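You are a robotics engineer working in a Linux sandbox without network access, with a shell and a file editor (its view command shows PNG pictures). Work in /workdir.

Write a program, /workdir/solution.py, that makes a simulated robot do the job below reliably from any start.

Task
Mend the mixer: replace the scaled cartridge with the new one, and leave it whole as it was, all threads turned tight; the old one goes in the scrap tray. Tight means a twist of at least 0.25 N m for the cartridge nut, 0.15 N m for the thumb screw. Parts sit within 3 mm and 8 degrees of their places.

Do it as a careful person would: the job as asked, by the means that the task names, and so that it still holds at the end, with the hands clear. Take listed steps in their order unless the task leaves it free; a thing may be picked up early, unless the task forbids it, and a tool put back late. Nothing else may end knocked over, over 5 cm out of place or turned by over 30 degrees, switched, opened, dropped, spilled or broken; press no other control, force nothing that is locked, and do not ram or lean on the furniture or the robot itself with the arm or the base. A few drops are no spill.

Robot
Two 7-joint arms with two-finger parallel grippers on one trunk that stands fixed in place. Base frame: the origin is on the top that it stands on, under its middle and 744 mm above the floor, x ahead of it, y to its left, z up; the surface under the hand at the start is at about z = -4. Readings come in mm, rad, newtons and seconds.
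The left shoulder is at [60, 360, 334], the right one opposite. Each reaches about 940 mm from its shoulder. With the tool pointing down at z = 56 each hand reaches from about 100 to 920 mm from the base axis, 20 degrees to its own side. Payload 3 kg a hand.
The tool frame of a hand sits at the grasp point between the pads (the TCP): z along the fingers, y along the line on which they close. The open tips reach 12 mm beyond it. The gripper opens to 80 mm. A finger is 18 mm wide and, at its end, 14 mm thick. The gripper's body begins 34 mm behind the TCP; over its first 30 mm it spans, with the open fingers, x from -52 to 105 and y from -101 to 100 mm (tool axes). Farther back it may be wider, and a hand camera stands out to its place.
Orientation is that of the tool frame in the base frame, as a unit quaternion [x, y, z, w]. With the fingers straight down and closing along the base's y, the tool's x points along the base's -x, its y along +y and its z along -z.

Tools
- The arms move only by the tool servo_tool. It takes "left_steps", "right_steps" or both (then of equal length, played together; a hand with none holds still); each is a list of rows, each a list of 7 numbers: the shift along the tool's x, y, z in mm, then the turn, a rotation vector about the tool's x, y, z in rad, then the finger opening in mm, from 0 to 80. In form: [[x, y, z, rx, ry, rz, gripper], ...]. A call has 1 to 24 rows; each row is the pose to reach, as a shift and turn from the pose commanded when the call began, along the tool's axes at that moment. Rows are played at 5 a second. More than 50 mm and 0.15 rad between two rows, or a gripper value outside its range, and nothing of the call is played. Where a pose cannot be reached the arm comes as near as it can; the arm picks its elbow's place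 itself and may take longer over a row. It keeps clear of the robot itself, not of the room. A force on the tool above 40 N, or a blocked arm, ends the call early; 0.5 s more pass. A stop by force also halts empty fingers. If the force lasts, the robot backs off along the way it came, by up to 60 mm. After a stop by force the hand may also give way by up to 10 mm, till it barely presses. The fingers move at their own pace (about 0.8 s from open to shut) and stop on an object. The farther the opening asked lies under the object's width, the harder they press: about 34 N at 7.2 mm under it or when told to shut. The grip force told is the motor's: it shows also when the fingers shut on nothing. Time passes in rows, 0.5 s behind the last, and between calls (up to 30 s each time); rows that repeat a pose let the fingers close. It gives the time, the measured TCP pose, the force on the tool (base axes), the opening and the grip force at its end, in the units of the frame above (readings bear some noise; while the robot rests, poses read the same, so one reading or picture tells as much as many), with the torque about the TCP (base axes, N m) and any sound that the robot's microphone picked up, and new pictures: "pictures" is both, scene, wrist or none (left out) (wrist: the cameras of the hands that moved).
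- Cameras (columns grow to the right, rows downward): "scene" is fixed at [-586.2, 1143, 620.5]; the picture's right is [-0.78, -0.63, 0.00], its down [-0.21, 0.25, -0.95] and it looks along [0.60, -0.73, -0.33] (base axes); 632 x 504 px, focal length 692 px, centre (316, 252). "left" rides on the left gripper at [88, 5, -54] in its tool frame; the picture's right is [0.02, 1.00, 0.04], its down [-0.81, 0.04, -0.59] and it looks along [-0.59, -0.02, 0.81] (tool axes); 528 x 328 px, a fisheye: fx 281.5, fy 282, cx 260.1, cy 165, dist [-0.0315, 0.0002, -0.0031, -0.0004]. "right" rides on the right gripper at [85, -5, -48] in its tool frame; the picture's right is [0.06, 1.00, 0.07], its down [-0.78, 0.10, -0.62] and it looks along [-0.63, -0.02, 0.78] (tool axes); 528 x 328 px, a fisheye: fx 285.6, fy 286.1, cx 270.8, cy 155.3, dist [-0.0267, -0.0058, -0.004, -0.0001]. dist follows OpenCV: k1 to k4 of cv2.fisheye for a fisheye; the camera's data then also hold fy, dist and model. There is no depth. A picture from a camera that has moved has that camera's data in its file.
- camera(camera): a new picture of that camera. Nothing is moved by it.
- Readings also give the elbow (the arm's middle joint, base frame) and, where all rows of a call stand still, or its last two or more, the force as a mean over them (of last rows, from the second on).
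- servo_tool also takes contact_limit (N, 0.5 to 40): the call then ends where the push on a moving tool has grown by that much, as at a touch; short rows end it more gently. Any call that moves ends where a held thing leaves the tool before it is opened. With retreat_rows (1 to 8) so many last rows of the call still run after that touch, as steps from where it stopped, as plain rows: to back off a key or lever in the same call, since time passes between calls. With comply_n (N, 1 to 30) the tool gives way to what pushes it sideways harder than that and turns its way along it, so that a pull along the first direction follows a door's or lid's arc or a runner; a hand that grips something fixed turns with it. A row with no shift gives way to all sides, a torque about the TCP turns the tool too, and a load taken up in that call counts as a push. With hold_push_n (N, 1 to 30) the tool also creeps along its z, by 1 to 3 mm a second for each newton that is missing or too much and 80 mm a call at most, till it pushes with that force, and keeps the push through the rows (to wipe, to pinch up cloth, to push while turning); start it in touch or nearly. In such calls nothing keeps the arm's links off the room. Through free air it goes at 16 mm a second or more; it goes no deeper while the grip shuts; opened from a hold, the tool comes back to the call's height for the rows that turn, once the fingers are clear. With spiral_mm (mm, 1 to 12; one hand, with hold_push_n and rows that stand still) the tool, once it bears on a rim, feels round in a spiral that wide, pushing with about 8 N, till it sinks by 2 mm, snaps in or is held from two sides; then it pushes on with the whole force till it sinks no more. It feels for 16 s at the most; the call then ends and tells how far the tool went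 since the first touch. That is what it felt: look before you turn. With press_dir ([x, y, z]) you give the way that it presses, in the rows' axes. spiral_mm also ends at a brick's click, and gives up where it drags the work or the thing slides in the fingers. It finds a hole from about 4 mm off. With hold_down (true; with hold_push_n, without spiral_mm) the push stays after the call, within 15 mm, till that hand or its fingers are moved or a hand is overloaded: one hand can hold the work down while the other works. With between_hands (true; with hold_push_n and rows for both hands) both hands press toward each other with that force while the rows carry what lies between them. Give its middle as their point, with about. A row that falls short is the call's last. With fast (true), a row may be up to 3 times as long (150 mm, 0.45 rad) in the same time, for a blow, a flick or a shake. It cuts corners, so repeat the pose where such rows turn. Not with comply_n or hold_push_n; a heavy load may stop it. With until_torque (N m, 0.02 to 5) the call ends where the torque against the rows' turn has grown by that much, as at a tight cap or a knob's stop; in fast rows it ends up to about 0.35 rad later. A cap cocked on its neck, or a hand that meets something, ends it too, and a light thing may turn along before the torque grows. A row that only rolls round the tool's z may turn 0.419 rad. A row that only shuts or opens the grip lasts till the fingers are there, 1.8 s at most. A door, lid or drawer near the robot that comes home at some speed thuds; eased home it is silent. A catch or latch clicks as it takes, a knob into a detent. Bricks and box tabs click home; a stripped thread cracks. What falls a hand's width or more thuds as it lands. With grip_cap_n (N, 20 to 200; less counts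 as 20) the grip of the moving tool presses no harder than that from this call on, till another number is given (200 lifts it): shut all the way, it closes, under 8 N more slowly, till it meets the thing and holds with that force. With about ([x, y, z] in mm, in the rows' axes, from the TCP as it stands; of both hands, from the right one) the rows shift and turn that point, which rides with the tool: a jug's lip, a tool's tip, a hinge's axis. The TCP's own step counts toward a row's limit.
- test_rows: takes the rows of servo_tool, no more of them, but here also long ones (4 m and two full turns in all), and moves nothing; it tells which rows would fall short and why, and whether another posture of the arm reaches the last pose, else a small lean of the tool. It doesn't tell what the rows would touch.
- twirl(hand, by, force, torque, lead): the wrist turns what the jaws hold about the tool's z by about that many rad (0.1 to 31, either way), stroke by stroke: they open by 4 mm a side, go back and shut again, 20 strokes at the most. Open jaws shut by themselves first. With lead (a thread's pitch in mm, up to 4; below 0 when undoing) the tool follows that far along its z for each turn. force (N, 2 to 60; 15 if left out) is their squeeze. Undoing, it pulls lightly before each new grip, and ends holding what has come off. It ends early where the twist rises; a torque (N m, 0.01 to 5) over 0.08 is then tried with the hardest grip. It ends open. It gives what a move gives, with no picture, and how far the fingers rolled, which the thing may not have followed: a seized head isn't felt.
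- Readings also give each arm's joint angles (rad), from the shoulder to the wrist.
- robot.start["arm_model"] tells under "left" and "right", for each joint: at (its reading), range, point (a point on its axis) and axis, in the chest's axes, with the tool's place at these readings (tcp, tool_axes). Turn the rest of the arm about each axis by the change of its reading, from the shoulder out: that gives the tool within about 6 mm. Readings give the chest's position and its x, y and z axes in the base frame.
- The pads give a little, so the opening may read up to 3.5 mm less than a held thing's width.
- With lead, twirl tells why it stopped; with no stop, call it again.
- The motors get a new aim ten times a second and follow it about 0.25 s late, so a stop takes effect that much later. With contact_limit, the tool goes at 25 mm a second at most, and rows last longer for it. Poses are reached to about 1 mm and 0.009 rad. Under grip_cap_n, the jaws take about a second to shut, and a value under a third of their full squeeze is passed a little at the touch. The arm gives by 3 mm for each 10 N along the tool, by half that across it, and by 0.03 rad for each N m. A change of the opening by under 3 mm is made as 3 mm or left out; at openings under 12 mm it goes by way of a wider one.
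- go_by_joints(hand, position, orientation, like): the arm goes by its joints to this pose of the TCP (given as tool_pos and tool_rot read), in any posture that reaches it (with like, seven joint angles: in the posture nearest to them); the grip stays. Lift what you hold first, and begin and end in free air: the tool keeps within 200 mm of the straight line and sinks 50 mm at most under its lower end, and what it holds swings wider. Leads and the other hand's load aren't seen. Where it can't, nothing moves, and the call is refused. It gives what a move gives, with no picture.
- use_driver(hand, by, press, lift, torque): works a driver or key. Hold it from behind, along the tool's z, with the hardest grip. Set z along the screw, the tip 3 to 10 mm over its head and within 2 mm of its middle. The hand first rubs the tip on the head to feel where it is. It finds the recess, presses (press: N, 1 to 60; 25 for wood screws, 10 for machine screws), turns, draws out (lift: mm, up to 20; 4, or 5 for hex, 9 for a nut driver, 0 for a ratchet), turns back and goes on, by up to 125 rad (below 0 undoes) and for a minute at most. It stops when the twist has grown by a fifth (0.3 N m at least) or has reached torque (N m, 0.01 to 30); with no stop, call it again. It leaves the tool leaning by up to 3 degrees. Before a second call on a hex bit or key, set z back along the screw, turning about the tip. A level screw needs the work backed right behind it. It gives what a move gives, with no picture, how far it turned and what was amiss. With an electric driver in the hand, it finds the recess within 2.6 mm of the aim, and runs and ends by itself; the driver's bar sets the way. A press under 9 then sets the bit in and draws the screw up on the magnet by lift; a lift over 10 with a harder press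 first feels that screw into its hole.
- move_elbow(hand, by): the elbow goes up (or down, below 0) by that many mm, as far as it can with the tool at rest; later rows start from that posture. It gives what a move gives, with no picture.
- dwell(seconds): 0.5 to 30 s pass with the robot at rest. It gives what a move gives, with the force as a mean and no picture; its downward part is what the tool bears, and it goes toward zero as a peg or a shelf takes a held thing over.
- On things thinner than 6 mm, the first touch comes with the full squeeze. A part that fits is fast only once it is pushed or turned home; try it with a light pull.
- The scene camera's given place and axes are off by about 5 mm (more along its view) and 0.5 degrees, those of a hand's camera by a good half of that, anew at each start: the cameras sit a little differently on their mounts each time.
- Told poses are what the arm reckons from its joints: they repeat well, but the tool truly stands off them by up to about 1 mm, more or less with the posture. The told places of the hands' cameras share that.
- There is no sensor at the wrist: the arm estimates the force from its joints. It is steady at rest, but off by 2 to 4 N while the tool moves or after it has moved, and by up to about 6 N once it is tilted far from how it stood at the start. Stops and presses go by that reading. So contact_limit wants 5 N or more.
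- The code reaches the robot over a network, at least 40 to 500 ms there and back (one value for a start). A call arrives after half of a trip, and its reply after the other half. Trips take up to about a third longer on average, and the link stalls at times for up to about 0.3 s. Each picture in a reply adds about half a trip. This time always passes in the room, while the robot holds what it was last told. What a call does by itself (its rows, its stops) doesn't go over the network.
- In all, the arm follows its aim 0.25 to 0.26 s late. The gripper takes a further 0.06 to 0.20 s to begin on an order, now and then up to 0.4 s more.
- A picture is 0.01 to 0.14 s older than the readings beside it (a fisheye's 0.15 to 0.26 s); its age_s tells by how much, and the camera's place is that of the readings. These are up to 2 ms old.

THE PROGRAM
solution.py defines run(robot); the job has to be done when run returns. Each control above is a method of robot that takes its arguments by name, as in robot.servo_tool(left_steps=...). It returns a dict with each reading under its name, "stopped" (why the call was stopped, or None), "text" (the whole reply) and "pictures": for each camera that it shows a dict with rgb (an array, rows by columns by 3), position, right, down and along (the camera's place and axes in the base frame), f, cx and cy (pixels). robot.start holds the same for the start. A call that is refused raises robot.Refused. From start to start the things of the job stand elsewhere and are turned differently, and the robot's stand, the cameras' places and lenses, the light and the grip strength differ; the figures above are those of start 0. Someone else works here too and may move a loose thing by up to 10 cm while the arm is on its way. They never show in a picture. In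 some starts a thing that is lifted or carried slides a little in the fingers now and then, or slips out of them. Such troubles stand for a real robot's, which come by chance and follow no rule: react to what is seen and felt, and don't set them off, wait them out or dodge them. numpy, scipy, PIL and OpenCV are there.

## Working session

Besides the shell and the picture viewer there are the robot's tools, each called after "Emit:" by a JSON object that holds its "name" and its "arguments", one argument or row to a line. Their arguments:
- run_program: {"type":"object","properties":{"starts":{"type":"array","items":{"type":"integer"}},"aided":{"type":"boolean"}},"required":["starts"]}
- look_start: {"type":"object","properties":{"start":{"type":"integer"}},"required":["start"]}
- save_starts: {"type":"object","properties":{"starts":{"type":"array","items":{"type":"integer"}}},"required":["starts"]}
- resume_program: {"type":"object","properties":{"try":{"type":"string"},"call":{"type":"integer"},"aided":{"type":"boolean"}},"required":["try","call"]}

Start 0 reads:
clock: 0.0
left_tool_pos: [373.9, 555.9, 432.6]
left_tool_rot: [0.0, 1.0, 0.0, 0.0]
left_ft_force: [0.0, 0.0, 0.0]
left_wrist_torque: [0.01, -0.01, -0.01]
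left_opening: 80.0
left_finger_force: 0.0
left_joint angles: [-0.503, -0.602, -0.044, 2.388, -0.026, 1.356, -0.534]
left_elbow: [-39.0, 310.0, 640.9]
right_tool_pos: [512.8, 31.9, 423.8]
right_tool_rot: [0.0, 1.0, 0.0, 0.0]
right_ft_force: [0.0, 0.0, 0.0]
right_wrist_torque: [0.0, 0.0, 0.0]
right_opening: 80.0
right_finger_force: 0.1
right_joint angles: [0.625, 0.115, 0.094, 1.688, -0.01, 1.34, 0.721]
right_elbow: [151.0, -285.0, 639.0]
chest position: [0.1, 0.0, 333.8]
chest axes: [[1.0, -0.0003, 0.0], [0.0003, 1.0, 0.0], [0.0, 0.0, 1.0]]
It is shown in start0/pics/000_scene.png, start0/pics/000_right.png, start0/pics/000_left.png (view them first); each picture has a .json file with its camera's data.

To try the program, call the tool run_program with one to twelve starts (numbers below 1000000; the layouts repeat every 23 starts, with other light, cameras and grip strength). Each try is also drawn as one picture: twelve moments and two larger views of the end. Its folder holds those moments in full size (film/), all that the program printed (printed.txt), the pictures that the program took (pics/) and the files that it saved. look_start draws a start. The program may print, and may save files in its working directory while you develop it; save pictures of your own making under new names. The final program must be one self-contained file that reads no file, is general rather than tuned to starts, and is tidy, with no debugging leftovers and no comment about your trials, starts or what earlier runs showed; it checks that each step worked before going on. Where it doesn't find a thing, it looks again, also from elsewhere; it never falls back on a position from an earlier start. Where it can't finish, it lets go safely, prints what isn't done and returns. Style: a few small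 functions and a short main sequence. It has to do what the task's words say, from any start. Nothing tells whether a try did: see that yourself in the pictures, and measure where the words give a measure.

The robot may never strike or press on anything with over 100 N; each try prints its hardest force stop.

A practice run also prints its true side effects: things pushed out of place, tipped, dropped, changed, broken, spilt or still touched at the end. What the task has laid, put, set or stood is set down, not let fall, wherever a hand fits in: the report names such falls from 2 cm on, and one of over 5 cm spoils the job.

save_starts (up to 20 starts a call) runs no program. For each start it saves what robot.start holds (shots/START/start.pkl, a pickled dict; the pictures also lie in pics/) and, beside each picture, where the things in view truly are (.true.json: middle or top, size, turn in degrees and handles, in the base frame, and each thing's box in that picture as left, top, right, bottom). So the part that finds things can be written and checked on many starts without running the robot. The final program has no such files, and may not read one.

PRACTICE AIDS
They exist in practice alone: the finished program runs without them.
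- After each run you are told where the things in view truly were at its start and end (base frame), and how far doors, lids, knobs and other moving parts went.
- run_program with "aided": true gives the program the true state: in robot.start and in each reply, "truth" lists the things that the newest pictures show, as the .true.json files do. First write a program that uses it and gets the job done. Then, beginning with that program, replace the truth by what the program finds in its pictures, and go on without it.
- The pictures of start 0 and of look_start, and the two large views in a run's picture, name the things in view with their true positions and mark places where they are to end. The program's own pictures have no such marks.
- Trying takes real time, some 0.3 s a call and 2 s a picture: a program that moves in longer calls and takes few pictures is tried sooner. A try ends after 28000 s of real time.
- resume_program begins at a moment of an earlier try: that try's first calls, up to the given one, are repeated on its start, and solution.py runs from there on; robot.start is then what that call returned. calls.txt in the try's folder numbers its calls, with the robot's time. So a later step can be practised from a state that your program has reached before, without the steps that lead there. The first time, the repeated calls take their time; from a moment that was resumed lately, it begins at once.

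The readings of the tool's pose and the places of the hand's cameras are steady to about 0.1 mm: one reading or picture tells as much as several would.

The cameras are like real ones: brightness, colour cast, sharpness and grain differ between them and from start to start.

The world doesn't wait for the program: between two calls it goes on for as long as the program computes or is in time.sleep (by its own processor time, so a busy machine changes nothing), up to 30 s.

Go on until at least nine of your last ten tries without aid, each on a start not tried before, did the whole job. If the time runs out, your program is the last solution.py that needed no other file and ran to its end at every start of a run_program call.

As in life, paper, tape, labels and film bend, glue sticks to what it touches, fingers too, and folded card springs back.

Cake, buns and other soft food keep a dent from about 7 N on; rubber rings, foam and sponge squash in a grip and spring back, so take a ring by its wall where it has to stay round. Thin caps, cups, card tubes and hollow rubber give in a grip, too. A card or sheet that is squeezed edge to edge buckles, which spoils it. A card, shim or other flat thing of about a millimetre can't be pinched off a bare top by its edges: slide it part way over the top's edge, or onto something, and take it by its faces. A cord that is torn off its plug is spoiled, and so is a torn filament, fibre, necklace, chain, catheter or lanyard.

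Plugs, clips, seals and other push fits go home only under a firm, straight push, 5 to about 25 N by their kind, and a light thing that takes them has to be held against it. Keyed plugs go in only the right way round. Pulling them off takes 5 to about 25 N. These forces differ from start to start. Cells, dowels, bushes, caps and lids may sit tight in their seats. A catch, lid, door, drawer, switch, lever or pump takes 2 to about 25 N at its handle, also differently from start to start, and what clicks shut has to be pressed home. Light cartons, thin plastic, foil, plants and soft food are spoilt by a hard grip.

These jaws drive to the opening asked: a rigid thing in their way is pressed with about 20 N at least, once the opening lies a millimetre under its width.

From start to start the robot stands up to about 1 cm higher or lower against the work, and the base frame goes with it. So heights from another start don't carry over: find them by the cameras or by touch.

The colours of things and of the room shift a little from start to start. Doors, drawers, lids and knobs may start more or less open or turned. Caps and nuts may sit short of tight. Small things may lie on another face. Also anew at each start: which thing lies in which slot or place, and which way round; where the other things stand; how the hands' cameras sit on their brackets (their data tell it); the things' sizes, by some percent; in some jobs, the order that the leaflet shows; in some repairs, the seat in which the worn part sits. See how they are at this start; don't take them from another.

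```bash
cd /workdir; ls -laR . | head -50; cat start0/pics/*.json; nproc; python3 -c "import cv2, scipy, numpy; print(cv2.__version__, scipy.__version__, numpy.__version__)"
```

```text
.:
total 16
drwxr-xr-x  4 agent agent 4096 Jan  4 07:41 .
drwxr-xr-x 22 root  root  4096 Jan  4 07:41 ..
drwxr-xr-x  2 agent agent 4096 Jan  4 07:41 pics
drwxr-xr-x  3 agent agent 4096 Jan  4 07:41 start0

./pics:
total 8
drwxr-xr-x 2 agent agent 4096 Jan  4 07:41 .
drwxr-xr-x 4 agent agent 4096 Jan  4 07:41 ..

./start0:
total 12
drwxr-xr-x 3 agent agent 4096 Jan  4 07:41 .
drwxr-xr-x 4 agent agent 4096 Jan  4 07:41 ..
drwxr-xr-x 2 agent agent 4096 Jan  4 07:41 pics

./start0/pics:
total 896
drwxr-xr-x 2 agent agent   4096 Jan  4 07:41 .
drwxr-xr-x 3 agent agent   4096 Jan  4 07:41 ..
-rw-r--r-- 1 agent agent    274 Jan  1  1970 000_left.json
-rw-r--r-- 1 agent agent 238573 Jan  1  1970 000_left.png
-rw-r--r-- 1 agent agent    273 Jan  1  1970 000_right.json
-rw-r--r-- 1 agent agent 226864 Jan  1  1970 000_right.png
-rw-r--r-- 1 agent agent    197 Jan  1  1970 000_scene.json
-rw-r--r-- 1 agent agent 424991 Jan  1  1970 000_scene.png
{"position": [285.4, 560.5, 487.4], "right": [-0.0152, 0.999, -0.0406], "down": [0.8054, 0.0363, 0.5916], "along": [0.5925, -0.0238, -0.8052], "f": 281.5, "cx": 260.1, "cy": 165.0, "fy": 282.0, "dist": [-0.0315, 0.0002, -0.0031, -0.0004], "model": "fisheye", "age_s": 0.207}{"position": [428.0, 26.9, 471.6], "right": [-0.065, 0.9949, -0.0765], "down": [0.7764, 0.0986, 0.6224], "along": [0.6269, -0.0189, -0.7789], "f": 285.6, "cx": 270.8, "cy": 155.3, "fy": 286.1, "dist": [-0.0267, -0.0058, -0.004, -0.0001], "model": "fisheye", "age_s": 0.204}{"position": [-586.2, 1143.0, 620.5], "right": [-0.7765, -0.6302, 0.0], "down": [-0.2056, 0.2533, -0.9453], "along": [0.5957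, -0.734, -0.3263], "f": 692.4, "cx": 316.0, "cy": 252.0, "age_s": 0.116}2
4.12.0 1.16.1 2.3.5
```

View /workdir/start0/pics/000_scene.png

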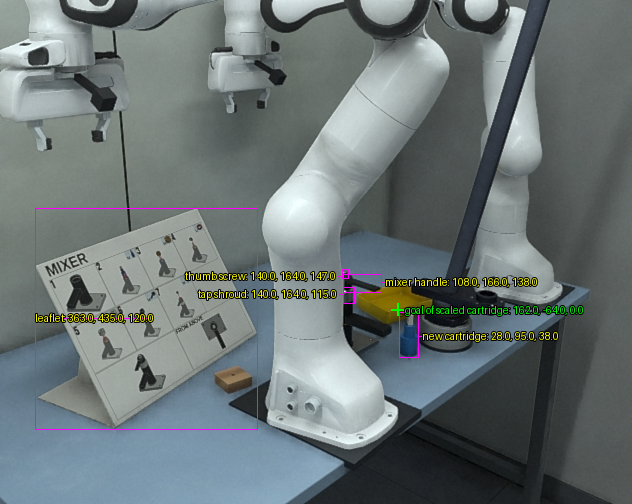

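View /workdir/start0/pics/000_right.png

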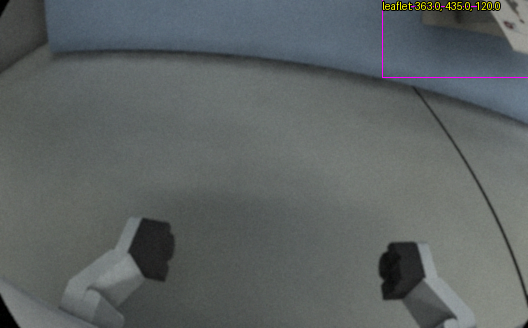

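View /workdir/start0/pics/000_left.png

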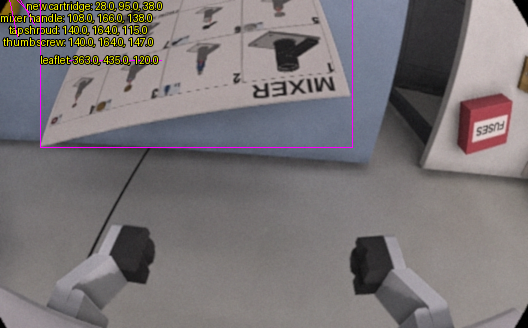

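Emit:
{"name": "save_starts", "arguments": {
  "starts": [0,1,2,3,4,5,6,7,8,9,10,11]
}}

```text
shots/0: start.pkl, pics/000_scene.true.json, pics/000_right.true.json, pics/000_left.true.json
shots/1: start.pkl, pics/000_scene.true.json, pics/000_right.true.json, pics/000_left.true.json
shots/2: start.pkl, pics/000_scene.true.json, pics/000_right.true.json, pics/000_left.true.json
shots/3: start.pkl, pics/000_scene.true.json, pics/000_right.true.json, pics/000_left.true.json
shots/4: start.pkl, pics/000_scene.true.json, pics/000_right.true.json, pics/000_left.true.json
shots/5: start.pkl, pics/000_scene.true.json, pics/000_right.true.json, pics/000_left.true.json
shots/6: start.pkl, pics/000_scene.true.json, pics/000_right.true.json, pics/000_left.true.json
shots/7: start.pkl, pics/000_scene.true.json, pics/000_right.true.json, pics/000_left.true.json
shots/8: start.pkl, pics/000_scene.true.json, pics/000_right.true.json, pics/000_left.true.json
shots/9: start.pkl, pics/000_scene.true.json, pics/000_right.true.json, pics/000_left.true.json
shots/10: start.pkl, pics/000_scene.true.json, pics/000_right.true.json, pics/000_left.true.json
shots/11: start.pkl, pics/000_scene.true.json, pics/000_right.true.json, pics/000_left.true.json
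```

Emit:
{"name": "look_start", "arguments": {
  "start": 1
}}

```text
clock: 0.0
left_tool_pos: [421.9, 523.2, 387.3]
left_tool_rot: [0.0, 1.0, 0.0, 0.0]
left_ft_force: [0.0, 0.0, 0.0]
left_wrist_torque: [0.0, 0.01, 0.0]
left_opening: 80.1
left_finger_force: 0.0
left_joint angles: [-0.431, -0.503, 0.005, 2.429, 0.003, 1.215, -0.426]
left_elbow: [-12.0, 326.0, 651.0]
right_tool_pos: [484.4, 19.6, 304.5]
right_tool_rot: [0.0, 1.0, 0.0, 0.0]
right_ft_force: [0.0, 0.0, 0.0]
right_wrist_torque: [0.0, 0.01, 0.01]
right_opening: 80.1
right_finger_force: 0.0
right_joint angles: [0.653, 0.091, 0.079, 2.026, -0.009, 1.025, 0.737]
right_elbow: [143.9, -288.0, 641.1]
chest position: [-0.1, 0.1, 334.0]
chest axes: [[1.0, -0.0002, 0.0], [0.0002, 1.0, 0.0], [0.0, 0.0, 1.0]]
pictures: runs/002_start1/pics/000_scene.png, runs/002_start1/pics/000_right.png, runs/002_start1/pics/000_left.png
```

```bash
cd /workdir; ls shots/0 shots/0/pics; for f in shots/0/pics/*.true.json; do echo $f; cat $f; echo; done; python3 -c "
import pickle
d=pickle.load(open('shots/0/start.pkl','rb'))
for k,v in d.items():
    if k!='pictures': print(k, v)
    else:
        for c,p in v.items(): print(c,{a:(b if a!='rgb' else b.shape) for a,b in p.items()})
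"
```

```text
shots/0:
pics
start.pkl

shots/0/pics:
000_left.json
000_left.png
000_left.true.json
000_right.json
000_right.png
000_right.true.json
000_scene.json
000_scene.png
000_scene.true.json
shots/0/pics/000_left.true.json
{"time_s": 0.0, "things": [{"name": "new cartridge", "centre": [28.0, 95.0, 38.0], "size": [34.0, 34.0, 84.0], "yaw": 131.0, "tilt": 0, "foot_top_z": [-4.0, 80.0], "box": [26, -85, 53, -61]}, {"name": "mixer handle", "centre": [108.0, 166.0, 138.0], "size": [41.0, 105.0, 19.0], "yaw": -93.0, "tilt": 0, "foot_top_z": [128.0, 148.0], "box": [-4, -90, 62, -16]}, {"name": "tap shroud", "centre": [140.0, 164.0, 115.0], "size": [46.0, 46.0, 23.0], "yaw": -93.0, "tilt": 0, "foot_top_z": [103.0, 126.0], "box": [9, -75, 60, -20]}, {"name": "thumb screw", "centre": [140.0, 164.0, 147.0], "size": [21.0, 21.0, 25.0], "yaw": -93.0, "tilt": 0, "foot_top_z": [134.0, 159.0], "box": [3, -61, 32, -29]}, {"name": "scrap", "top": [162.0, -64.0, 0.0], "size": [130.0, 108.0], "yaw": -108.0}, {"name": "leaflet", "centre": [363.0, 435.0, 120.0], "size": [392.0, 180.0, 248.0], "yaw": -81.0, "tilt": 0, "foot_top_z": [-4.0, 244.0], "box": [40, -31, 352, 147]}]}
shots/0/pics/000_right.true.json
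{"time_s": 0.0, "things": [{"name": "new cartridge", "centre": [28.0, 95.0, 38.0], "size": [34.0, 34.0, 84.0], "yaw": 131.0, "tilt": 0, "foot_top_z": [-4.0, 80.0]}, {"name": "mixer handle", "centre": [108.0, 166.0, 138.0], "size": [41.0, 105.0, 19.0], "yaw": -93.0, "tilt": 0, "foot_top_z": [128.0, 148.0]}, {"name": "tap shroud", "centre": [140.0, 164.0, 115.0], "size": [46.0, 46.0, 23.0], "yaw": -93.0, "tilt": 0, "foot_top_z": [103.0, 126.0]}, {"name": "thumb screw", "centre": [140.0, 164.0, 147.0], "size": [21.0, 21.0, 25.0], "yaw": -93.0, "tilt": 0, "foot_top_z": [134.0, 159.0]}, {"name": "scrap", "top": [162.0, -64.0, 0.0], "size": [130.0, 108.0], "yaw": -108.0}, {"name": "leaflet", "centre": [363.0, 435.0, 120.0], "size": [392.0, 180.0, 248.0], "yaw": -81.0, "tilt": 0, "foot_top_z": [-4.0, 244.0], "box": [382, -103, 570, 77]}]}
shots/0/pics/000_scene.true.json
{"time_s": 0.0, "things": [{"name": "new cartridge", "centre": [28.0, 95.0, 38.0], "size": [34.0, 34.0, 84.0], "yaw": 131.0, "tilt": 0, "foot_top_z": [-4.0, 80.0], "box": [399, 312, 418, 357]}, {"name": "mixer handle", "centre": [108.0, 166.0, 138.0], "size": [41.0, 105.0, 19.0], "yaw": -93.0, "tilt": 0, "foot_top_z": [128.0, 148.0], "box": [343, 274, 381, 292]}, {"name": "tap shroud", "centre": [140.0, 164.0, 115.0], "size": [46.0, 46.0, 23.0], "yaw": -93.0, "tilt": 0, "foot_top_z": [103.0, 126.0], "box": [343, 287, 354, 303]}, {"name": "thumb screw", "centre": [140.0, 164.0, 147.0], "size": [21.0, 21.0, 25.0], "yaw": -93.0, "tilt": 0, "foot_top_z": [134.0, 159.0], "box": [342, 269, 348, 278]}, {"name": "scrap", "top": [162.0, -64.0, 0.0], "size": [130.0, 108.0], "yaw": -108.0}, {"name": "leaflet", "centre": [363.0, 435.0, 120.0], "size": [392.0, 180.0, 248.0], "yaw": -81.0, "tilt": 0, "foot_top_z": [-4.0, 244.0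], "box": [35, 208, 257, 429]}]}
stopped None
text clock: 0.0
left_tool_pos: [373.9, 555.9, 432.6]
left_tool_rot: [0.0, 1.0, 0.0, 0.0]
left_ft_force: [0.0, 0.0, 0.0]
left_wrist_torque: [0.01, -0.01, -0.01]
left_opening: 80.0
left_finger_force: 0.0
left_joint angles: [-0.503, -0.602, -0.044, 2.388, -0.026, 1.356, -0.534]
left_elbow: [-39.0, 310.0, 640.9]
right_tool_pos: [512.8, 31.9, 423.8]
right_tool_rot: [0.0, 1.0, 0.0, 0.0]
right_ft_force: [0.0, 0.0, 0.0]
right_wrist_torque: [0.0, 0.0, 0.0]
right_opening: 80.0
right_finger_force: 0.1
right_joint angles: [0.625, 0.115, 0.094, 1.688, -0.01, 1.34, 0.721]
right_elbow: [151.0, -285.0, 639.0]
chest position: [0.1, 0.0, 333.8]
chest axes: [[1.0, -0.0003, 0.0], [0.0003, 1.0, 0.0], [0.0, 0.0, 1.0]]
clock 0.0
left_tool_pos [373.9, 555.9, 432.6]
left_tool_rot [0.0, 1.0, 0.0, 0.0]
left_ft_force [0.0, 0.0, 0.0]
left_wrist_torque [0.01, -0.01, -0.01]
left_opening 80.0
left_finger_force 0.0
left_joint angles [-0.503, -0.602, -0.044, 2.388, -0.026, 1.356, -0.534]
left_elbow [-39.0, 310.0, 640.9]
right_tool_pos [512.8, 31.9, 423.8]
right_tool_rot [0.0, 1.0, 0.0, 0.0]
right_ft_force [0.0, 0.0, 0.0]
right_wrist_torque [0.0, 0.0, 0.0]
right_opening 80.0
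right_finger_force 0.1
right_joint angles [0.625, 0.115, 0.094, 1.688, -0.01, 1.34, 0.721]
right_elbow [151.0, -285.0, 639.0]
chest position [0.1, 0.0, 333.8]
chest axes [[1.0, -0.0003, 0.0], [0.0003, 1.0, 0.0], [0.0, 0.0, 1.0]]
scene {'position': array([-586.2, 1143. ,  620.5]), 'right': array([-0.7765, -0.6302,  0.    ]), 'down': array([-0.2056,  0.2533, -0.9453]), 'along': array([ 0.5957, -0.734 , -0.3263]), 'f': 692.4, 'cx': 316.0, 'cy': 252.0, 'age_s': 0.116, 'rgb': (504, 632, 3)}
right {'position': array([428. ,  26.9, 471.6]), 'right': array([-0.065 ,  0.9949, -0.0765]), 'down': array([0.7764, 0.0986, 0.6224]), 'along': array([ 0.6269, -0.0189, -0.7789]), 'f': 285.6, 'cx': 270.8, 'cy': 155.3, 'fy': 286.1, 'dist': array([-0.0267, -0.0058, -0.004 , -0.0001]), 'model': 'fisheye', 'age_s': 0.204, 'rgb': (328, 528, 3)}
left {'position': array([285.4, 560.5, 487.4]), 'right': array([-0.0152,  0.999 , -0.0406]), 'down': array([0.8054, 0.0363, 0.5916]), 'along': array([ 0.5925, -0.0238, -0.8052]), 'f': 281.5, 'cx': 260.1, 'cy': 165.0, 'fy': 282.0, 'dist': array([-0.0315,  0.0002, -0.0031, -0.0004]), 'model': 'fisheye', 'age_s': 0.207, 'rgb': (328, 528, 3)}
arm_model {'left': {'at': [-0.50318, -0.60179, -0.04363, 2.38761, -0.02566, 1.3563, -0.5339], 'range': [[-2.86234, 2.86234], [-1.72788, 1.72788], [-2.86234, 2.86234], [0.10472, 3.03687], [-2.86234, 2.86234], [-0.57596, 3.12414], [-3.64774, 2.07694]], 'point': [[60.0, 360.0, 0.0], [60.0, 360.0, 0.0], [-96.7, 273.7, 260.5], [-39.0, 309.6, 307.2], [298.1, 511.2, 305.7], [298.1, 511.2, 305.7], [373.8, 556.0, 198.6]], 'axis': [[0.0, 0.0, -1.0], [-0.4822, 0.8761, 0.0], [0.496, 0.273, -0.8243], [-0.5132, 0.8579, -0.0247], [-0.8411, -0.497, 0.2137], [-0.5087, 0.861, 0.0003], [0.0008, 0.0001, 1.0]], 'slides': [False, False, False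, False, False, False, False], 'tcp': [373.7, 556.0, 98.6], 'tool_axes': [[-1.0, 0.0002, 0.0008], [0.0002, 1.0, -0.0001], [-0.0008, -0.0001, -1.0]]}, 'right': {'at': [0.6257, 0.11502, 0.09355, 1.68738, -0.01047, 1.33971, 0.7203], 'range': [[-2.86234, 2.86234], [-1.72788, 1.72788], [-2.86234, 2.86234], [0.10472, 3.03687], [-2.86234, 2.86234], [-0.57596, 3.12414], [-3.64774, 2.07694]], 'point': [[60.0, -360.0, 0.0], [60.0, -360.0, 0.0], [89.4, -338.8, 313.9], [151.0, -284.7, 304.5], [446.6, -26.2, 296.9], [446.6, -26.2, 296.9], [512.7, 32.0, 189.9]], 'axis': [[0.0, 0.0, 1.0], [-0.5856, 0.8106, 0.0], [0.0931, 0.0672, 0.9934], [-0.6582, 0.7527, 0.0107], [0.7312, 0.6426, -0.229], [-0.6601, 0.7512, 0.0006], [-0.0005, 0.0004, -1.0]], 'slides': [False, False, False, False, False, False, False], 'tcp': [512.6, 32.0, 89.9], 'tool_axes': [[-1.0, -0.0007, 0.0005], [-0.0007, 1.0, 0.0004], [-0.0005, 0.0004, -1.0]]}}
```

View /workdir/runs/002_start1/pics/000_scene.png

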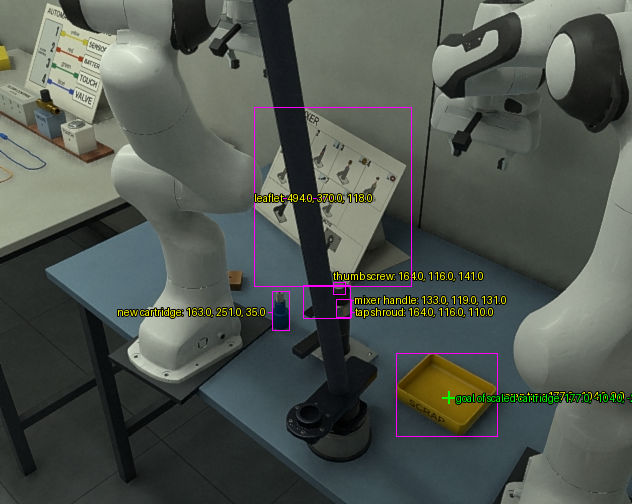

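Emit:
{"name": "save_starts", "arguments": {
  "starts": [12,13,14,15,16,17,18,19,20,21,22]
}}

```text
shots/12: start.pkl, pics/000_scene.true.json, pics/000_right.true.json, pics/000_left.true.json
shots/13: start.pkl, pics/000_scene.true.json, pics/000_right.true.json, pics/000_left.true.json
shots/14: start.pkl, pics/000_scene.true.json, pics/000_right.true.json, pics/000_left.true.json
shots/15: start.pkl, pics/000_scene.true.json, pics/000_right.true.json, pics/000_left.true.json
shots/16: start.pkl, pics/000_scene.true.json, pics/000_right.true.json, pics/000_left.true.json
shots/17: start.pkl, pics/000_scene.true.json, pics/000_right.true.json, pics/000_left.true.json
shots/18: start.pkl, pics/000_scene.true.json, pics/000_right.true.json, pics/000_left.true.json
shots/19: start.pkl, pics/000_scene.true.json, pics/000_right.true.json, pics/000_left.true.json
shots/20: start.pkl, pics/000_scene.true.json, pics/000_right.true.json, pics/000_left.true.json
shots/21: start.pkl, pics/000_scene.true.json, pics/000_right.true.json, pics/000_left.true.json
shots/22: start.pkl, pics/000_scene.true.json, pics/000_right.true.json, pics/000_left.true.json
```

```bash
cd /workdir; mkdir -p dev; cat > dev/ov.py <<'E'
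import json,pickle,numpy as np
from PIL import Image
ims=[]
for s in range(23):
    d=pickle.load(open(f'shots/{s}/start.pkl','rb'))
    th={}
    for c in('scene','left','right'):
        for t in json.load(open(f'shots/{s}/pics/000_{c}.true.json'))['things']: th[t['name']]=t
    print(s,d['left_tool_pos'],d['right_tool_pos'],d['pictures']['scene']['position'],d['pictures']['scene']['f'])
    for n,t in th.items(): print('    ',n,t.get('centre',t.get('top')),t['size'],t['yaw'],t.get('tilt'),t.get('foot_top_z'))
    ims.append(d['pictures']['scene']['rgb'])
ims.append(ims[0]*0)
for k in range(4):
    a=ims[k*6:k*6+6]
    Image.fromarray(np.vstack([np.hstack(a[:3]),np.hstack(a[3:])])).save(f'dev/ov{k}.png')
E
python3 dev/ov.py
```

```text
0 [373.9, 555.9, 432.6] [512.8, 31.9, 423.8] [-586.2 1143.   620.5] 692.4
     new cartridge [28.0, 95.0, 38.0] [34.0, 34.0, 84.0] 131.0 0 [-4.0, 80.0]
     mixer handle [108.0, 166.0, 138.0] [41.0, 105.0, 19.0] -93.0 0 [128.0, 148.0]
     tap shroud [140.0, 164.0, 115.0] [46.0, 46.0, 23.0] -93.0 0 [103.0, 126.0]
     thumb screw [140.0, 164.0, 147.0] [21.0, 21.0, 25.0] -93.0 0 [134.0, 159.0]
     scrap [162.0, -64.0, 0.0] [130.0, 108.0] -108.0 None None
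     leaflet [363.0, 435.0, 120.0] [392.0, 180.0, 248.0] -81.0 0 [-4.0, 244.0]
1 [421.9, 523.2, 387.3] [484.4, 19.6, 304.5] [-648.1 -422.1  892. ] 692.4
     new cartridge [163.0, 251.0, 35.0] [33.0, 33.0, 81.0] 145.0 0 [-6.0, 76.0]
     mixer handle [133.0, 119.0, 131.0] [40.0, 103.0, 19.0] -97.0 2 [119.0, 143.0]
     tap shroud [164.0, 116.0, 110.0] [44.0, 44.0, 23.0] -97.0 0 [98.0, 121.0]
     thumb screw [164.0, 116.0, 141.0] [21.0, 21.0, 25.0] -140.0 0 [129.0, 154.0]
     scrap [177.0, -104.0, -2.0] [131.0, 111.0] -95.0 None None
     leaflet [494.0, 370.0, 118.0] [391.0, 179.0, 247.0] -109.0 0 [-6.0, 242.0]
     scrap tray [177.0, -104.0, 9.0] [138.0, 117.0, 30.0] -95.0 0 [-6.0, 24.0]
2 [440.8, 406.4, 405.2] [482.6, 46.9, 419.6] [-229.7 -101.4  936.7] 479.4
     new cartridge [187.0, 243.0, 43.0] [37.0, 37.0, 90.0] 87.0 0 [-2.0, 88.0]
     mixer handle [141.0, 93.0, 150.0] [44.0, 113.0, 21.0] -101.0 2 [137.0, 162.0]
     tap shroud [175.0, 87.0, 126.0] [49.0, 49.0, 25.0] -101.0 0 [113.0, 138.0]
     thumb screw [175.0, 87.0, 160.0] [23.0, 23.0, 27.0] 125.0 0 [147.0, 174.0]
     scrap [166.0, -135.0, 2.0] [118.0, 97.0] -117.0 None None
     leaflet [423.0, 371.0, 121.0] [389.0, 178.0, 246.0] -102.0 0 [-2.0, 244.0]
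3 [370.9, 560.2, 410.9] [553.0, 83.3, 377.0] [ 248.2 1379.2  616.1] 692.4
     new cartridge [217.0, 41.0, 41.0] [37.0, 37.0, 91.0] -27.0 0 [-5.0, 86.0]
     mixer handle [118.0, 141.0, 148.0] [44.0, 115.0, 21.0] -104.0 3 [134.0, 161.0]
     tap shroud [153.0, 133.0, 124.0] [50.0, 50.0, 25.0] -104.0 0 [111.0, 137.0]
     thumb screw [153.0, 133.0, 160.0] [23.0, 23.0, 27.0] -32.0 0 [146.0, 173.0]
     scrap [133.0, -75.0, -1.0] [125.0, 107.0] -102.0 None None
     leaflet [424.0, 368.0, 119.0] [392.0, 180.0, 248.0] -112.0 0 [-5.0, 243.0]
4 [449.9, 486.7, 382.7] [482.7, 43.9, 366.1] [-107.9 -338.3  765.4] 489.8
     new cartridge [210.0, 326.0, 35.0] [36.0, 36.0, 88.0] -53.0 0 [-9.0, 79.0]
     mixer handle [115.0, 209.0, 139.0] [43.0, 111.0, 20.0] -85.0 1 [128.0, 151.0]
     tap shroud [149.0, 212.0, 116.0] [48.0, 48.0, 25.0] -85.0 0 [103.0, 128.0]
     thumb screw [149.0, 212.0, 150.0] [22.0, 22.0, 27.0] 82.0 0 [136.0, 163.0]
     scrap [188.0, 10.0, -5.0] [132.0, 106.0] -92.0 None None
     leaflet [433.0, 516.0, 123.0] [418.0, 192.0, 264.0] -78.0 0 [-9.0, 255.0]
5 [414.0, 494.1, 317.5] [484.8, 15.6, 328.1] [-94.3   4.3 891. ] 267.0
     new cartridge [361.0, 203.0, 42.0] [37.0, 37.0, 90.0] 14.0 0 [-3.0, 87.0]
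     mixer handle [107.0, 164.0, 149.0] [44.0, 113.0, 21.0] -91.0 1 [137.0, 160.0]
     tap shroud [142.0, 164.0, 124.0] [49.0, 49.0, 25.0] -91.0 0 [112.0, 137.0]
     thumb screw [142.0, 164.0, 159.0] [23.0, 23.0, 27.0] 67.0 0 [145.0, 173.0]
     scrap [136.0, -66.0, 1.0] [129.0, 100.0] -86.0 None None
     leaflet [387.0, 529.0, 128.0] [416.0, 191.0, 263.0] -93.0 0 [-3.0, 260.0]
     screw rest [130.0, 507.0, 7.0] [52.0, 52.0, 21.0] -58.0 0 [-3.0, 18.0]
6 [435.9, 511.2, 356.4] [551.6, 95.9, 336.7] [-77.8 961.7 425. ] 551.2
     new cartridge [238.0, 344.0, 40.0] [37.0, 37.0, 91.0] -42.0 0 [-6.0, 86.0]
     mixer handle [167.0, 172.0, 149.0] [45.0, 115.0, 21.0] -99.0 1 [137.0, 160.0]
     tap shroud [202.0, 166.0, 124.0] [50.0, 50.0, 25.0] -99.0 0 [111.0, 137.0]
     thumb screw [202.0, 166.0, 159.0] [23.0, 23.0, 28.0] 2.0 0 [145.0, 173.0]
     leaflet [442.0, 345.0, 118.0] [391.0, 179.0, 247.0] -99.0 0 [-6.0, 242.0]
     screw rest [227.0, 427.0, 5.0] [53.0, 53.0, 21.0] -72.0 0 [-6.0, 16.0]
7 [359.1, 492.5, 422.6] [479.5, 76.3, 422.5] [-399.2 -454.2  543.8] 528.6
     new cartridge [26.0, 201.0, 40.0] [37.0, 37.0, 92.0] 26.0 0 [-6.0, 86.0]
     mixer handle [132.0, 98.0, 150.0] [45.0, 116.0, 21.0] -104.0 1 [138.0, 162.0]
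     tap shroud [167.0, 90.0, 125.0] [50.0, 50.0, 26.0] -104.0 0 [112.0, 138.0]
     thumb screw [167.0, 90.0, 160.0] [24.0, 24.0, 28.0] 38.0 0 [146.0, 174.0]
     scrap [145.0, -144.0, -2.0] [131.0, 102.0] -104.0 None None
     leaflet [483.0, 373.0, 135.0] [445.0, 204.0, 281.0] -91.0 0 [-6.0, 275.0]
     screw rest [293.0, 388.0, 5.0] [54.0, 54.0, 21.0] 69.0 180 [-6.0, 16.0]
8 [439.0, 508.4, 321.5] [483.1, 42.8, 379.3] [ 106.1 1035.5  371.5] 584.3
     new cartridge [219.0, 264.0, 40.0] [33.0, 33.0, 81.0] -146.0 0 [-1.0, 81.0]
     mixer handle [137.0, 132.0, 137.0] [40.0, 103.0, 19.0] -102.0 2 [125.0, 148.0]
     tap shroud [168.0, 125.0, 115.0] [45.0, 45.0, 23.0] -102.0 0 [104.0, 126.0]
     thumb screw [168.0, 125.0, 147.0] [21.0, 21.0, 25.0] -147.0 0 [135.0, 159.0]
     leaflet [489.0, 303.0, 125.0] [396.0, 182.0, 250.0] -106.0 0 [-1.0, 250.0]
     screw rest [205.0, 411.0, 23.0] [47.0, 47.0, 19.0] -103.0 90 [-1.0, 47.0]
9 [442.2, 472.0, 373.3] [549.1, -26.5, 402.9] [-102.7   14.   885.2] 271.1
     new cartridge [149.0, 230.0, 36.0] [33.0, 33.0, 81.0] -137.0 0 [-5.0, 76.0]
     mixer handle [141.0, 92.0, 131.0] [40.0, 103.0, 19.0] -90.0 3 [119.0, 144.0]
     tap shroud [173.0, 92.0, 110.0] [44.0, 44.0, 23.0] -90.0 0 [99.0, 122.0]
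     thumb screw [173.0, 92.0, 142.0] [21.0, 21.0, 25.0] 39.0 0 [130.0, 155.0]
     scrap [203.0, -118.0, -1.0] [122.0, 99.0] -103.0 None None
     leaflet [420.0, 367.0, 117.0] [388.0, 178.0, 245.0] -109.0 0 [-5.0, 240.0]
10 [462.3, 145.9, 413.9] [563.8, -305.4, 370.9] [-2.4040e+02  3.0000e-01  1.3977e+03] 692.4
     new cartridge [172.0, 165.0, 41.0] [36.0, 36.0, 90.0] 127.0 0 [-4.0, 85.0]
     mixer handle [156.0, -1.0, 146.0] [44.0, 113.0, 21.0] -91.0 2 [134.0, 159.0]
     tap shroud [191.0, -2.0, 123.0] [49.0, 49.0, 25.0] -91.0 0 [110.0, 135.0]
     thumb screw [191.0, -2.0, 158.0] [23.0, 23.0, 27.0] -139.0 0 [144.0, 171.0]
     scrap [227.0, -224.0, 0.0] [116.0, 97.0] -105.0 None None
     leaflet [532.0, 179.0, 121.0] [397.0, 182.0, 251.0] -87.0 0 [-4.0, 247.0]
11 [406.4, 445.9, 387.2] [484.9, 4.3, 365.2] [-219.  -425.9 1176.8] 692.4
     new cartridge [338.0, 270.0, 33.0] [34.0, 34.0, 84.0] -133.0 0 [-9.0, 75.0]
     mixer handle [116.0, 191.0, 132.0] [41.0, 106.0, 20.0] -84.0 2 [120.0, 144.0]
     tap shroud [149.0, 194.0, 110.0] [46.0, 46.0, 23.0] -84.0 0 [98.0, 122.0]
     thumb screw [149.0, 194.0, 143.0] [21.0, 21.0, 25.0] -149.0 0 [130.0, 155.0]
     scrap [207.0, -19.0, -5.0] [127.0, 106.0] -103.0 None None
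     leaflet [387.0, 569.0, 135.0] [455.0, 209.0, 287.0] -79.0 0 [-9.0, 278.0]
12 [422.5, 450.2, 406.1] [482.9, -42.5, 422.8] [-390.9 -328.   548.8] 551.7
     new cartridge [315.0, 112.0, 41.0] [38.0, 38.0, 92.0] -82.0 0 [-5.0, 87.0]
     mixer handle [168.0, 124.0, 152.0] [45.0, 116.0, 21.0] -104.0 0 [141.0, 162.0]
     tap shroud [203.0, 116.0, 126.0] [50.0, 50.0, 26.0] -104.0 0 [113.0, 139.0]
     thumb screw [203.0, 116.0, 161.0] [24.0, 24.0, 28.0] -104.0 0 [147.0, 175.0]
     scrap [168.0, -102.0, -1.0] [121.0, 96.0] -105.0 None None
     leaflet [531.0, 282.0, 132.0] [433.0, 199.0, 274.0] -100.0 0 [-5.0, 269.0]
     screw rest [326.0, 451.0, 22.0] [54.0, 54.0, 21.0] -122.0 90 [-5.0, 49.0]
13 [540.4, 223.5, 338.3] [504.4, -212.7, 318.4] [-254.9  872.6  392.6] 550.4
     mixer handle [144.0, -2.0, 134.0] [40.0, 103.0, 19.0] -96.0 2 [123.0, 145.0]
     tap shroud [176.0, -5.0, 112.0] [45.0, 45.0, 23.0] -96.0 0 [101.0, 124.0]
     thumb screw [176.0, -5.0, 144.0] [21.0, 21.0, 25.0] 103.0 0 [132.0, 156.0]
     scrap [183.0, -233.0, 0.0] [129.0, 101.0] -105.0 None None
     leaflet [461.0, 359.0, 130.0] [424.0, 194.0, 268.0] -90.0 0 [-4.0, 264.0]
14 [453.3, 506.1, 320.7] [485.2, 2.3, 348.0] [ 130.5 1069.7  499.5] 580.5
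     mixer handle [105.0, 117.0, 130.0] [39.0, 101.0, 19.0] -104.0 2 [118.0, 141.0]
     tap shroud [135.0, 109.0, 109.0] [44.0, 44.0, 22.0] -104.0 0 [97.0, 120.0]
     thumb screw [135.0, 109.0, 140.0] [20.0, 20.0, 24.0] -162.0 0 [128.0, 152.0]
     leaflet [421.0, 411.0, 129.0] [425.0, 195.0, 268.0] -111.0 0 [-5.0, 264.0]
     screw rest [206.0, 385.0, 4.0] [46.0, 46.0, 19.0] -94.0 0 [-5.0, 14.0]
15 [398.6, 546.9, 417.2] [480.6, 66.8, 412.4] [-476.  -405.4  343.5] 636.5
     new cartridge [236.0, 287.0, 37.0] [37.0, 37.0, 91.0] -3.0 0 [-8.0, 82.0]
     mixer handle [152.0, 108.0, 144.0] [44.0, 114.0, 21.0] -92.0 3 [130.0, 157.0]
     tap shroud [187.0, 107.0, 120.0] [50.0, 50.0, 25.0] -92.0 0 [108.0, 133.0]
     thumb screw [187.0, 107.0, 156.0] [23.0, 23.0, 27.0] -86.0 0 [142.0, 169.0]
     scrap [209.0, -114.0, -5.0] [118.0, 111.0] -79.0 None None
     leaflet [472.0, 389.0, 127.0] [430.0, 197.0, 271.0] -104.0 0 [-8.0, 263.0]
16 [478.7, 491.5, 321.1] [484.3, 31.8, 416.0] [-663.4 -200.9  356.9] 692.4
     new cartridge [96.0, 155.0, 37.0] [38.0, 38.0, 93.0] 40.0 0 [-9.0, 83.0]
     mixer handle [142.0, 102.0, 146.0] [45.0, 117.0, 22.0] -104.0 3 [132.0, 160.0]
     tap shroud [177.0, 93.0, 122.0] [51.0, 51.0, 26.0] -104.0 0 [109.0, 135.0]
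     thumb screw [177.0, 93.0, 159.0] [24.0, 24.0, 28.0] -84.0 0 [145.0, 173.0]
     scrap [126.0, -152.0, -5.0] [126.0, 106.0] -124.0 None None
     leaflet [524.0, 403.0, 121.0] [412.0, 189.0, 260.0] -108.0 0 [-9.0, 251.0]
     screw rest [217.0, 347.0, 2.0] [54.0, 54.0, 22.0] -65.0 0 [-9.0, 12.0]
17 [540.5, 379.4, 331.4] [483.4, -40.5, 421.2] [-317.7 -508.4  531.8] 577.5
     mixer handle [155.0, 62.0, 128.0] [40.0, 102.0, 19.0] -101.0 1 [118.0, 139.0]
     tap shroud [186.0, 57.0, 106.0] [44.0, 44.0, 23.0] -101.0 0 [95.0, 118.0]
     thumb screw [186.0, 57.0, 138.0] [21.0, 21.0, 24.0] 66.0 0 [125.0, 150.0]
     scrap [173.0, -145.0, -5.0] [127.0, 112.0] -103.0 None None
     leaflet [507.0, 351.0, 129.0] [434.0, 199.0, 274.0] -102.0 0 [-8.0, 266.0]
     screw rest [282.0, 376.0, 15.0] [47.0, 47.0, 19.0] -174.0 90 [-8.0, 39.0]
18 [386.0, 481.8, 426.4] [532.2, 27.5, 425.4] [-289.2 -422.5  530. ] 499.3
     new cartridge [287.0, 307.0, 32.0] [34.0, 34.0, 83.0] 17.0 0 [-10.0, 73.0]
     mixer handle [136.0, 147.0, 131.0] [41.0, 105.0, 19.0] -100.0 1 [120.0, 142.0]
     tap shroud [168.0, 141.0, 108.0] [45.0, 45.0, 23.0] -100.0 0 [97.0, 120.0]
     thumb screw [168.0, 141.0, 140.0] [21.0, 21.0, 25.0] 60.0 0 [128.0, 153.0]
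     scrap [162.0, -74.0, -6.0] [125.0, 105.0] -85.0 None None
     leaflet [517.0, 324.0, 127.0] [434.0, 199.0, 274.0] -94.0 0 [-10.0, 265.0]
     screw rest [246.0, 452.0, 0.0] [48.0, 48.0, 19.0] -149.0 0 [-10.0, 10.0]
19 [358.1, 461.0, 427.6] [551.6, 96.7, 318.7] [ 390.4 1044.9  539. ] 591.5
     new cartridge [200.0, 229.0, 36.0] [33.0, 33.0, 81.0] -17.0 0 [-5.0, 76.0]
     mixer handle [142.0, 129.0, 132.0] [40.0, 102.0, 19.0] -104.0 2 [121.0, 143.0]
     tap shroud [172.0, 121.0, 110.0] [44.0, 44.0, 23.0] -104.0 0 [99.0, 122.0]
     thumb screw [172.0, 121.0, 142.0] [21.0, 21.0, 25.0] 155.0 0 [130.0, 154.0]
     scrap [148.0, -117.0, -1.0] [134.0, 103.0] -96.0 None None
     leaflet [546.0, 356.0, 135.0] [444.0, 203.0, 280.0] -115.0 0 [-5.0, 275.0]
     screw rest [237.0, 449.0, 5.0] [47.0, 47.0, 19.0] -126.0 0 [-5.0, 14.0]
20 [398.2, 541.1, 304.6] [557.3, 55.0, 349.1] [-106.3    3.7  881.5] 260.2
     new cartridge [244.0, 287.0, 40.0] [34.0, 34.0, 84.0] -7.0 0 [-2.0, 82.0]
     mixer handle [113.0, 187.0, 139.0] [41.0, 106.0, 20.0] -86.0 2 [127.0, 151.0]
     tap shroud [146.0, 190.0, 117.0] [46.0, 46.0, 23.0] -86.0 0 [105.0, 129.0]
     thumb screw [146.0, 190.0, 149.0] [21.0, 21.0, 25.0] -167.0 0 [137.0, 162.0]
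     scrap [190.0, -47.0, 2.0] [133.0, 98.0] -95.0 None None
     leaflet [334.0, 594.0, 123.0] [396.0, 181.0, 250.0] -88.0 0 [-2.0, 248.0]
     screw rest [133.0, 458.0, 7.0] [49.0, 49.0, 20.0] 44.0 180 [-2.0, 17.0]
21 [398.4, 436.3, 403.2] [483.9, 31.1, 361.5] [-1205.   2366.8  1248.9] 692.4
     new cartridge [194.0, 188.0, 34.0] [33.0, 33.0, 80.0] 58.0 0 [-6.0, 74.0]
     mixer handle [100.0, 149.0, 130.0] [39.0, 101.0, 19.0] -86.0 0 [121.0, 139.0]
     tap shroud [131.0, 151.0, 108.0] [44.0, 44.0, 22.0] -86.0 0 [96.0, 119.0]
     thumb screw [131.0, 151.0, 138.0] [21.0, 21.0, 24.0] -86.0 0 [126.0, 150.0]
     scrap [174.0, -83.0, -2.0] [119.0, 111.0] -83.0 None None
     leaflet [320.0, 477.0, 127.0] [424.0, 194.0, 268.0] -89.0 0 [-6.0, 261.0]
22 [380.9, 491.3, 407.1] [507.7, 83.6, 347.9] [-105.3   20.6  884.8] 301.2
     new cartridge [269.0, 258.0, 42.0] [35.0, 35.0, 87.0] 175.0 0 [-1.0, 86.0]
     mixer handle [143.0, 209.0, 146.0] [42.0, 109.0, 20.0] -98.0 0 [136.0, 156.0]
     tap shroud [177.0, 204.0, 122.0] [47.0, 47.0, 24.0] -98.0 0 [110.0, 134.0]
     thumb screw [177.0, 204.0, 155.0] [22.0, 22.0, 26.0] -98.0 0 [142.0, 168.0]
     scrap [165.0, -36.0, 3.0] [125.0, 98.0] -100.0 None None
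     leaflet [430.0, 586.0, 122.0] [388.0, 178.0, 245.0] -85.0 0 [-1.0, 244.0]
     screw rest [177.0, 508.0, 9.0] [50.0, 50.0, 20.0] -58.0 0 [-1.0, 19.0]
```

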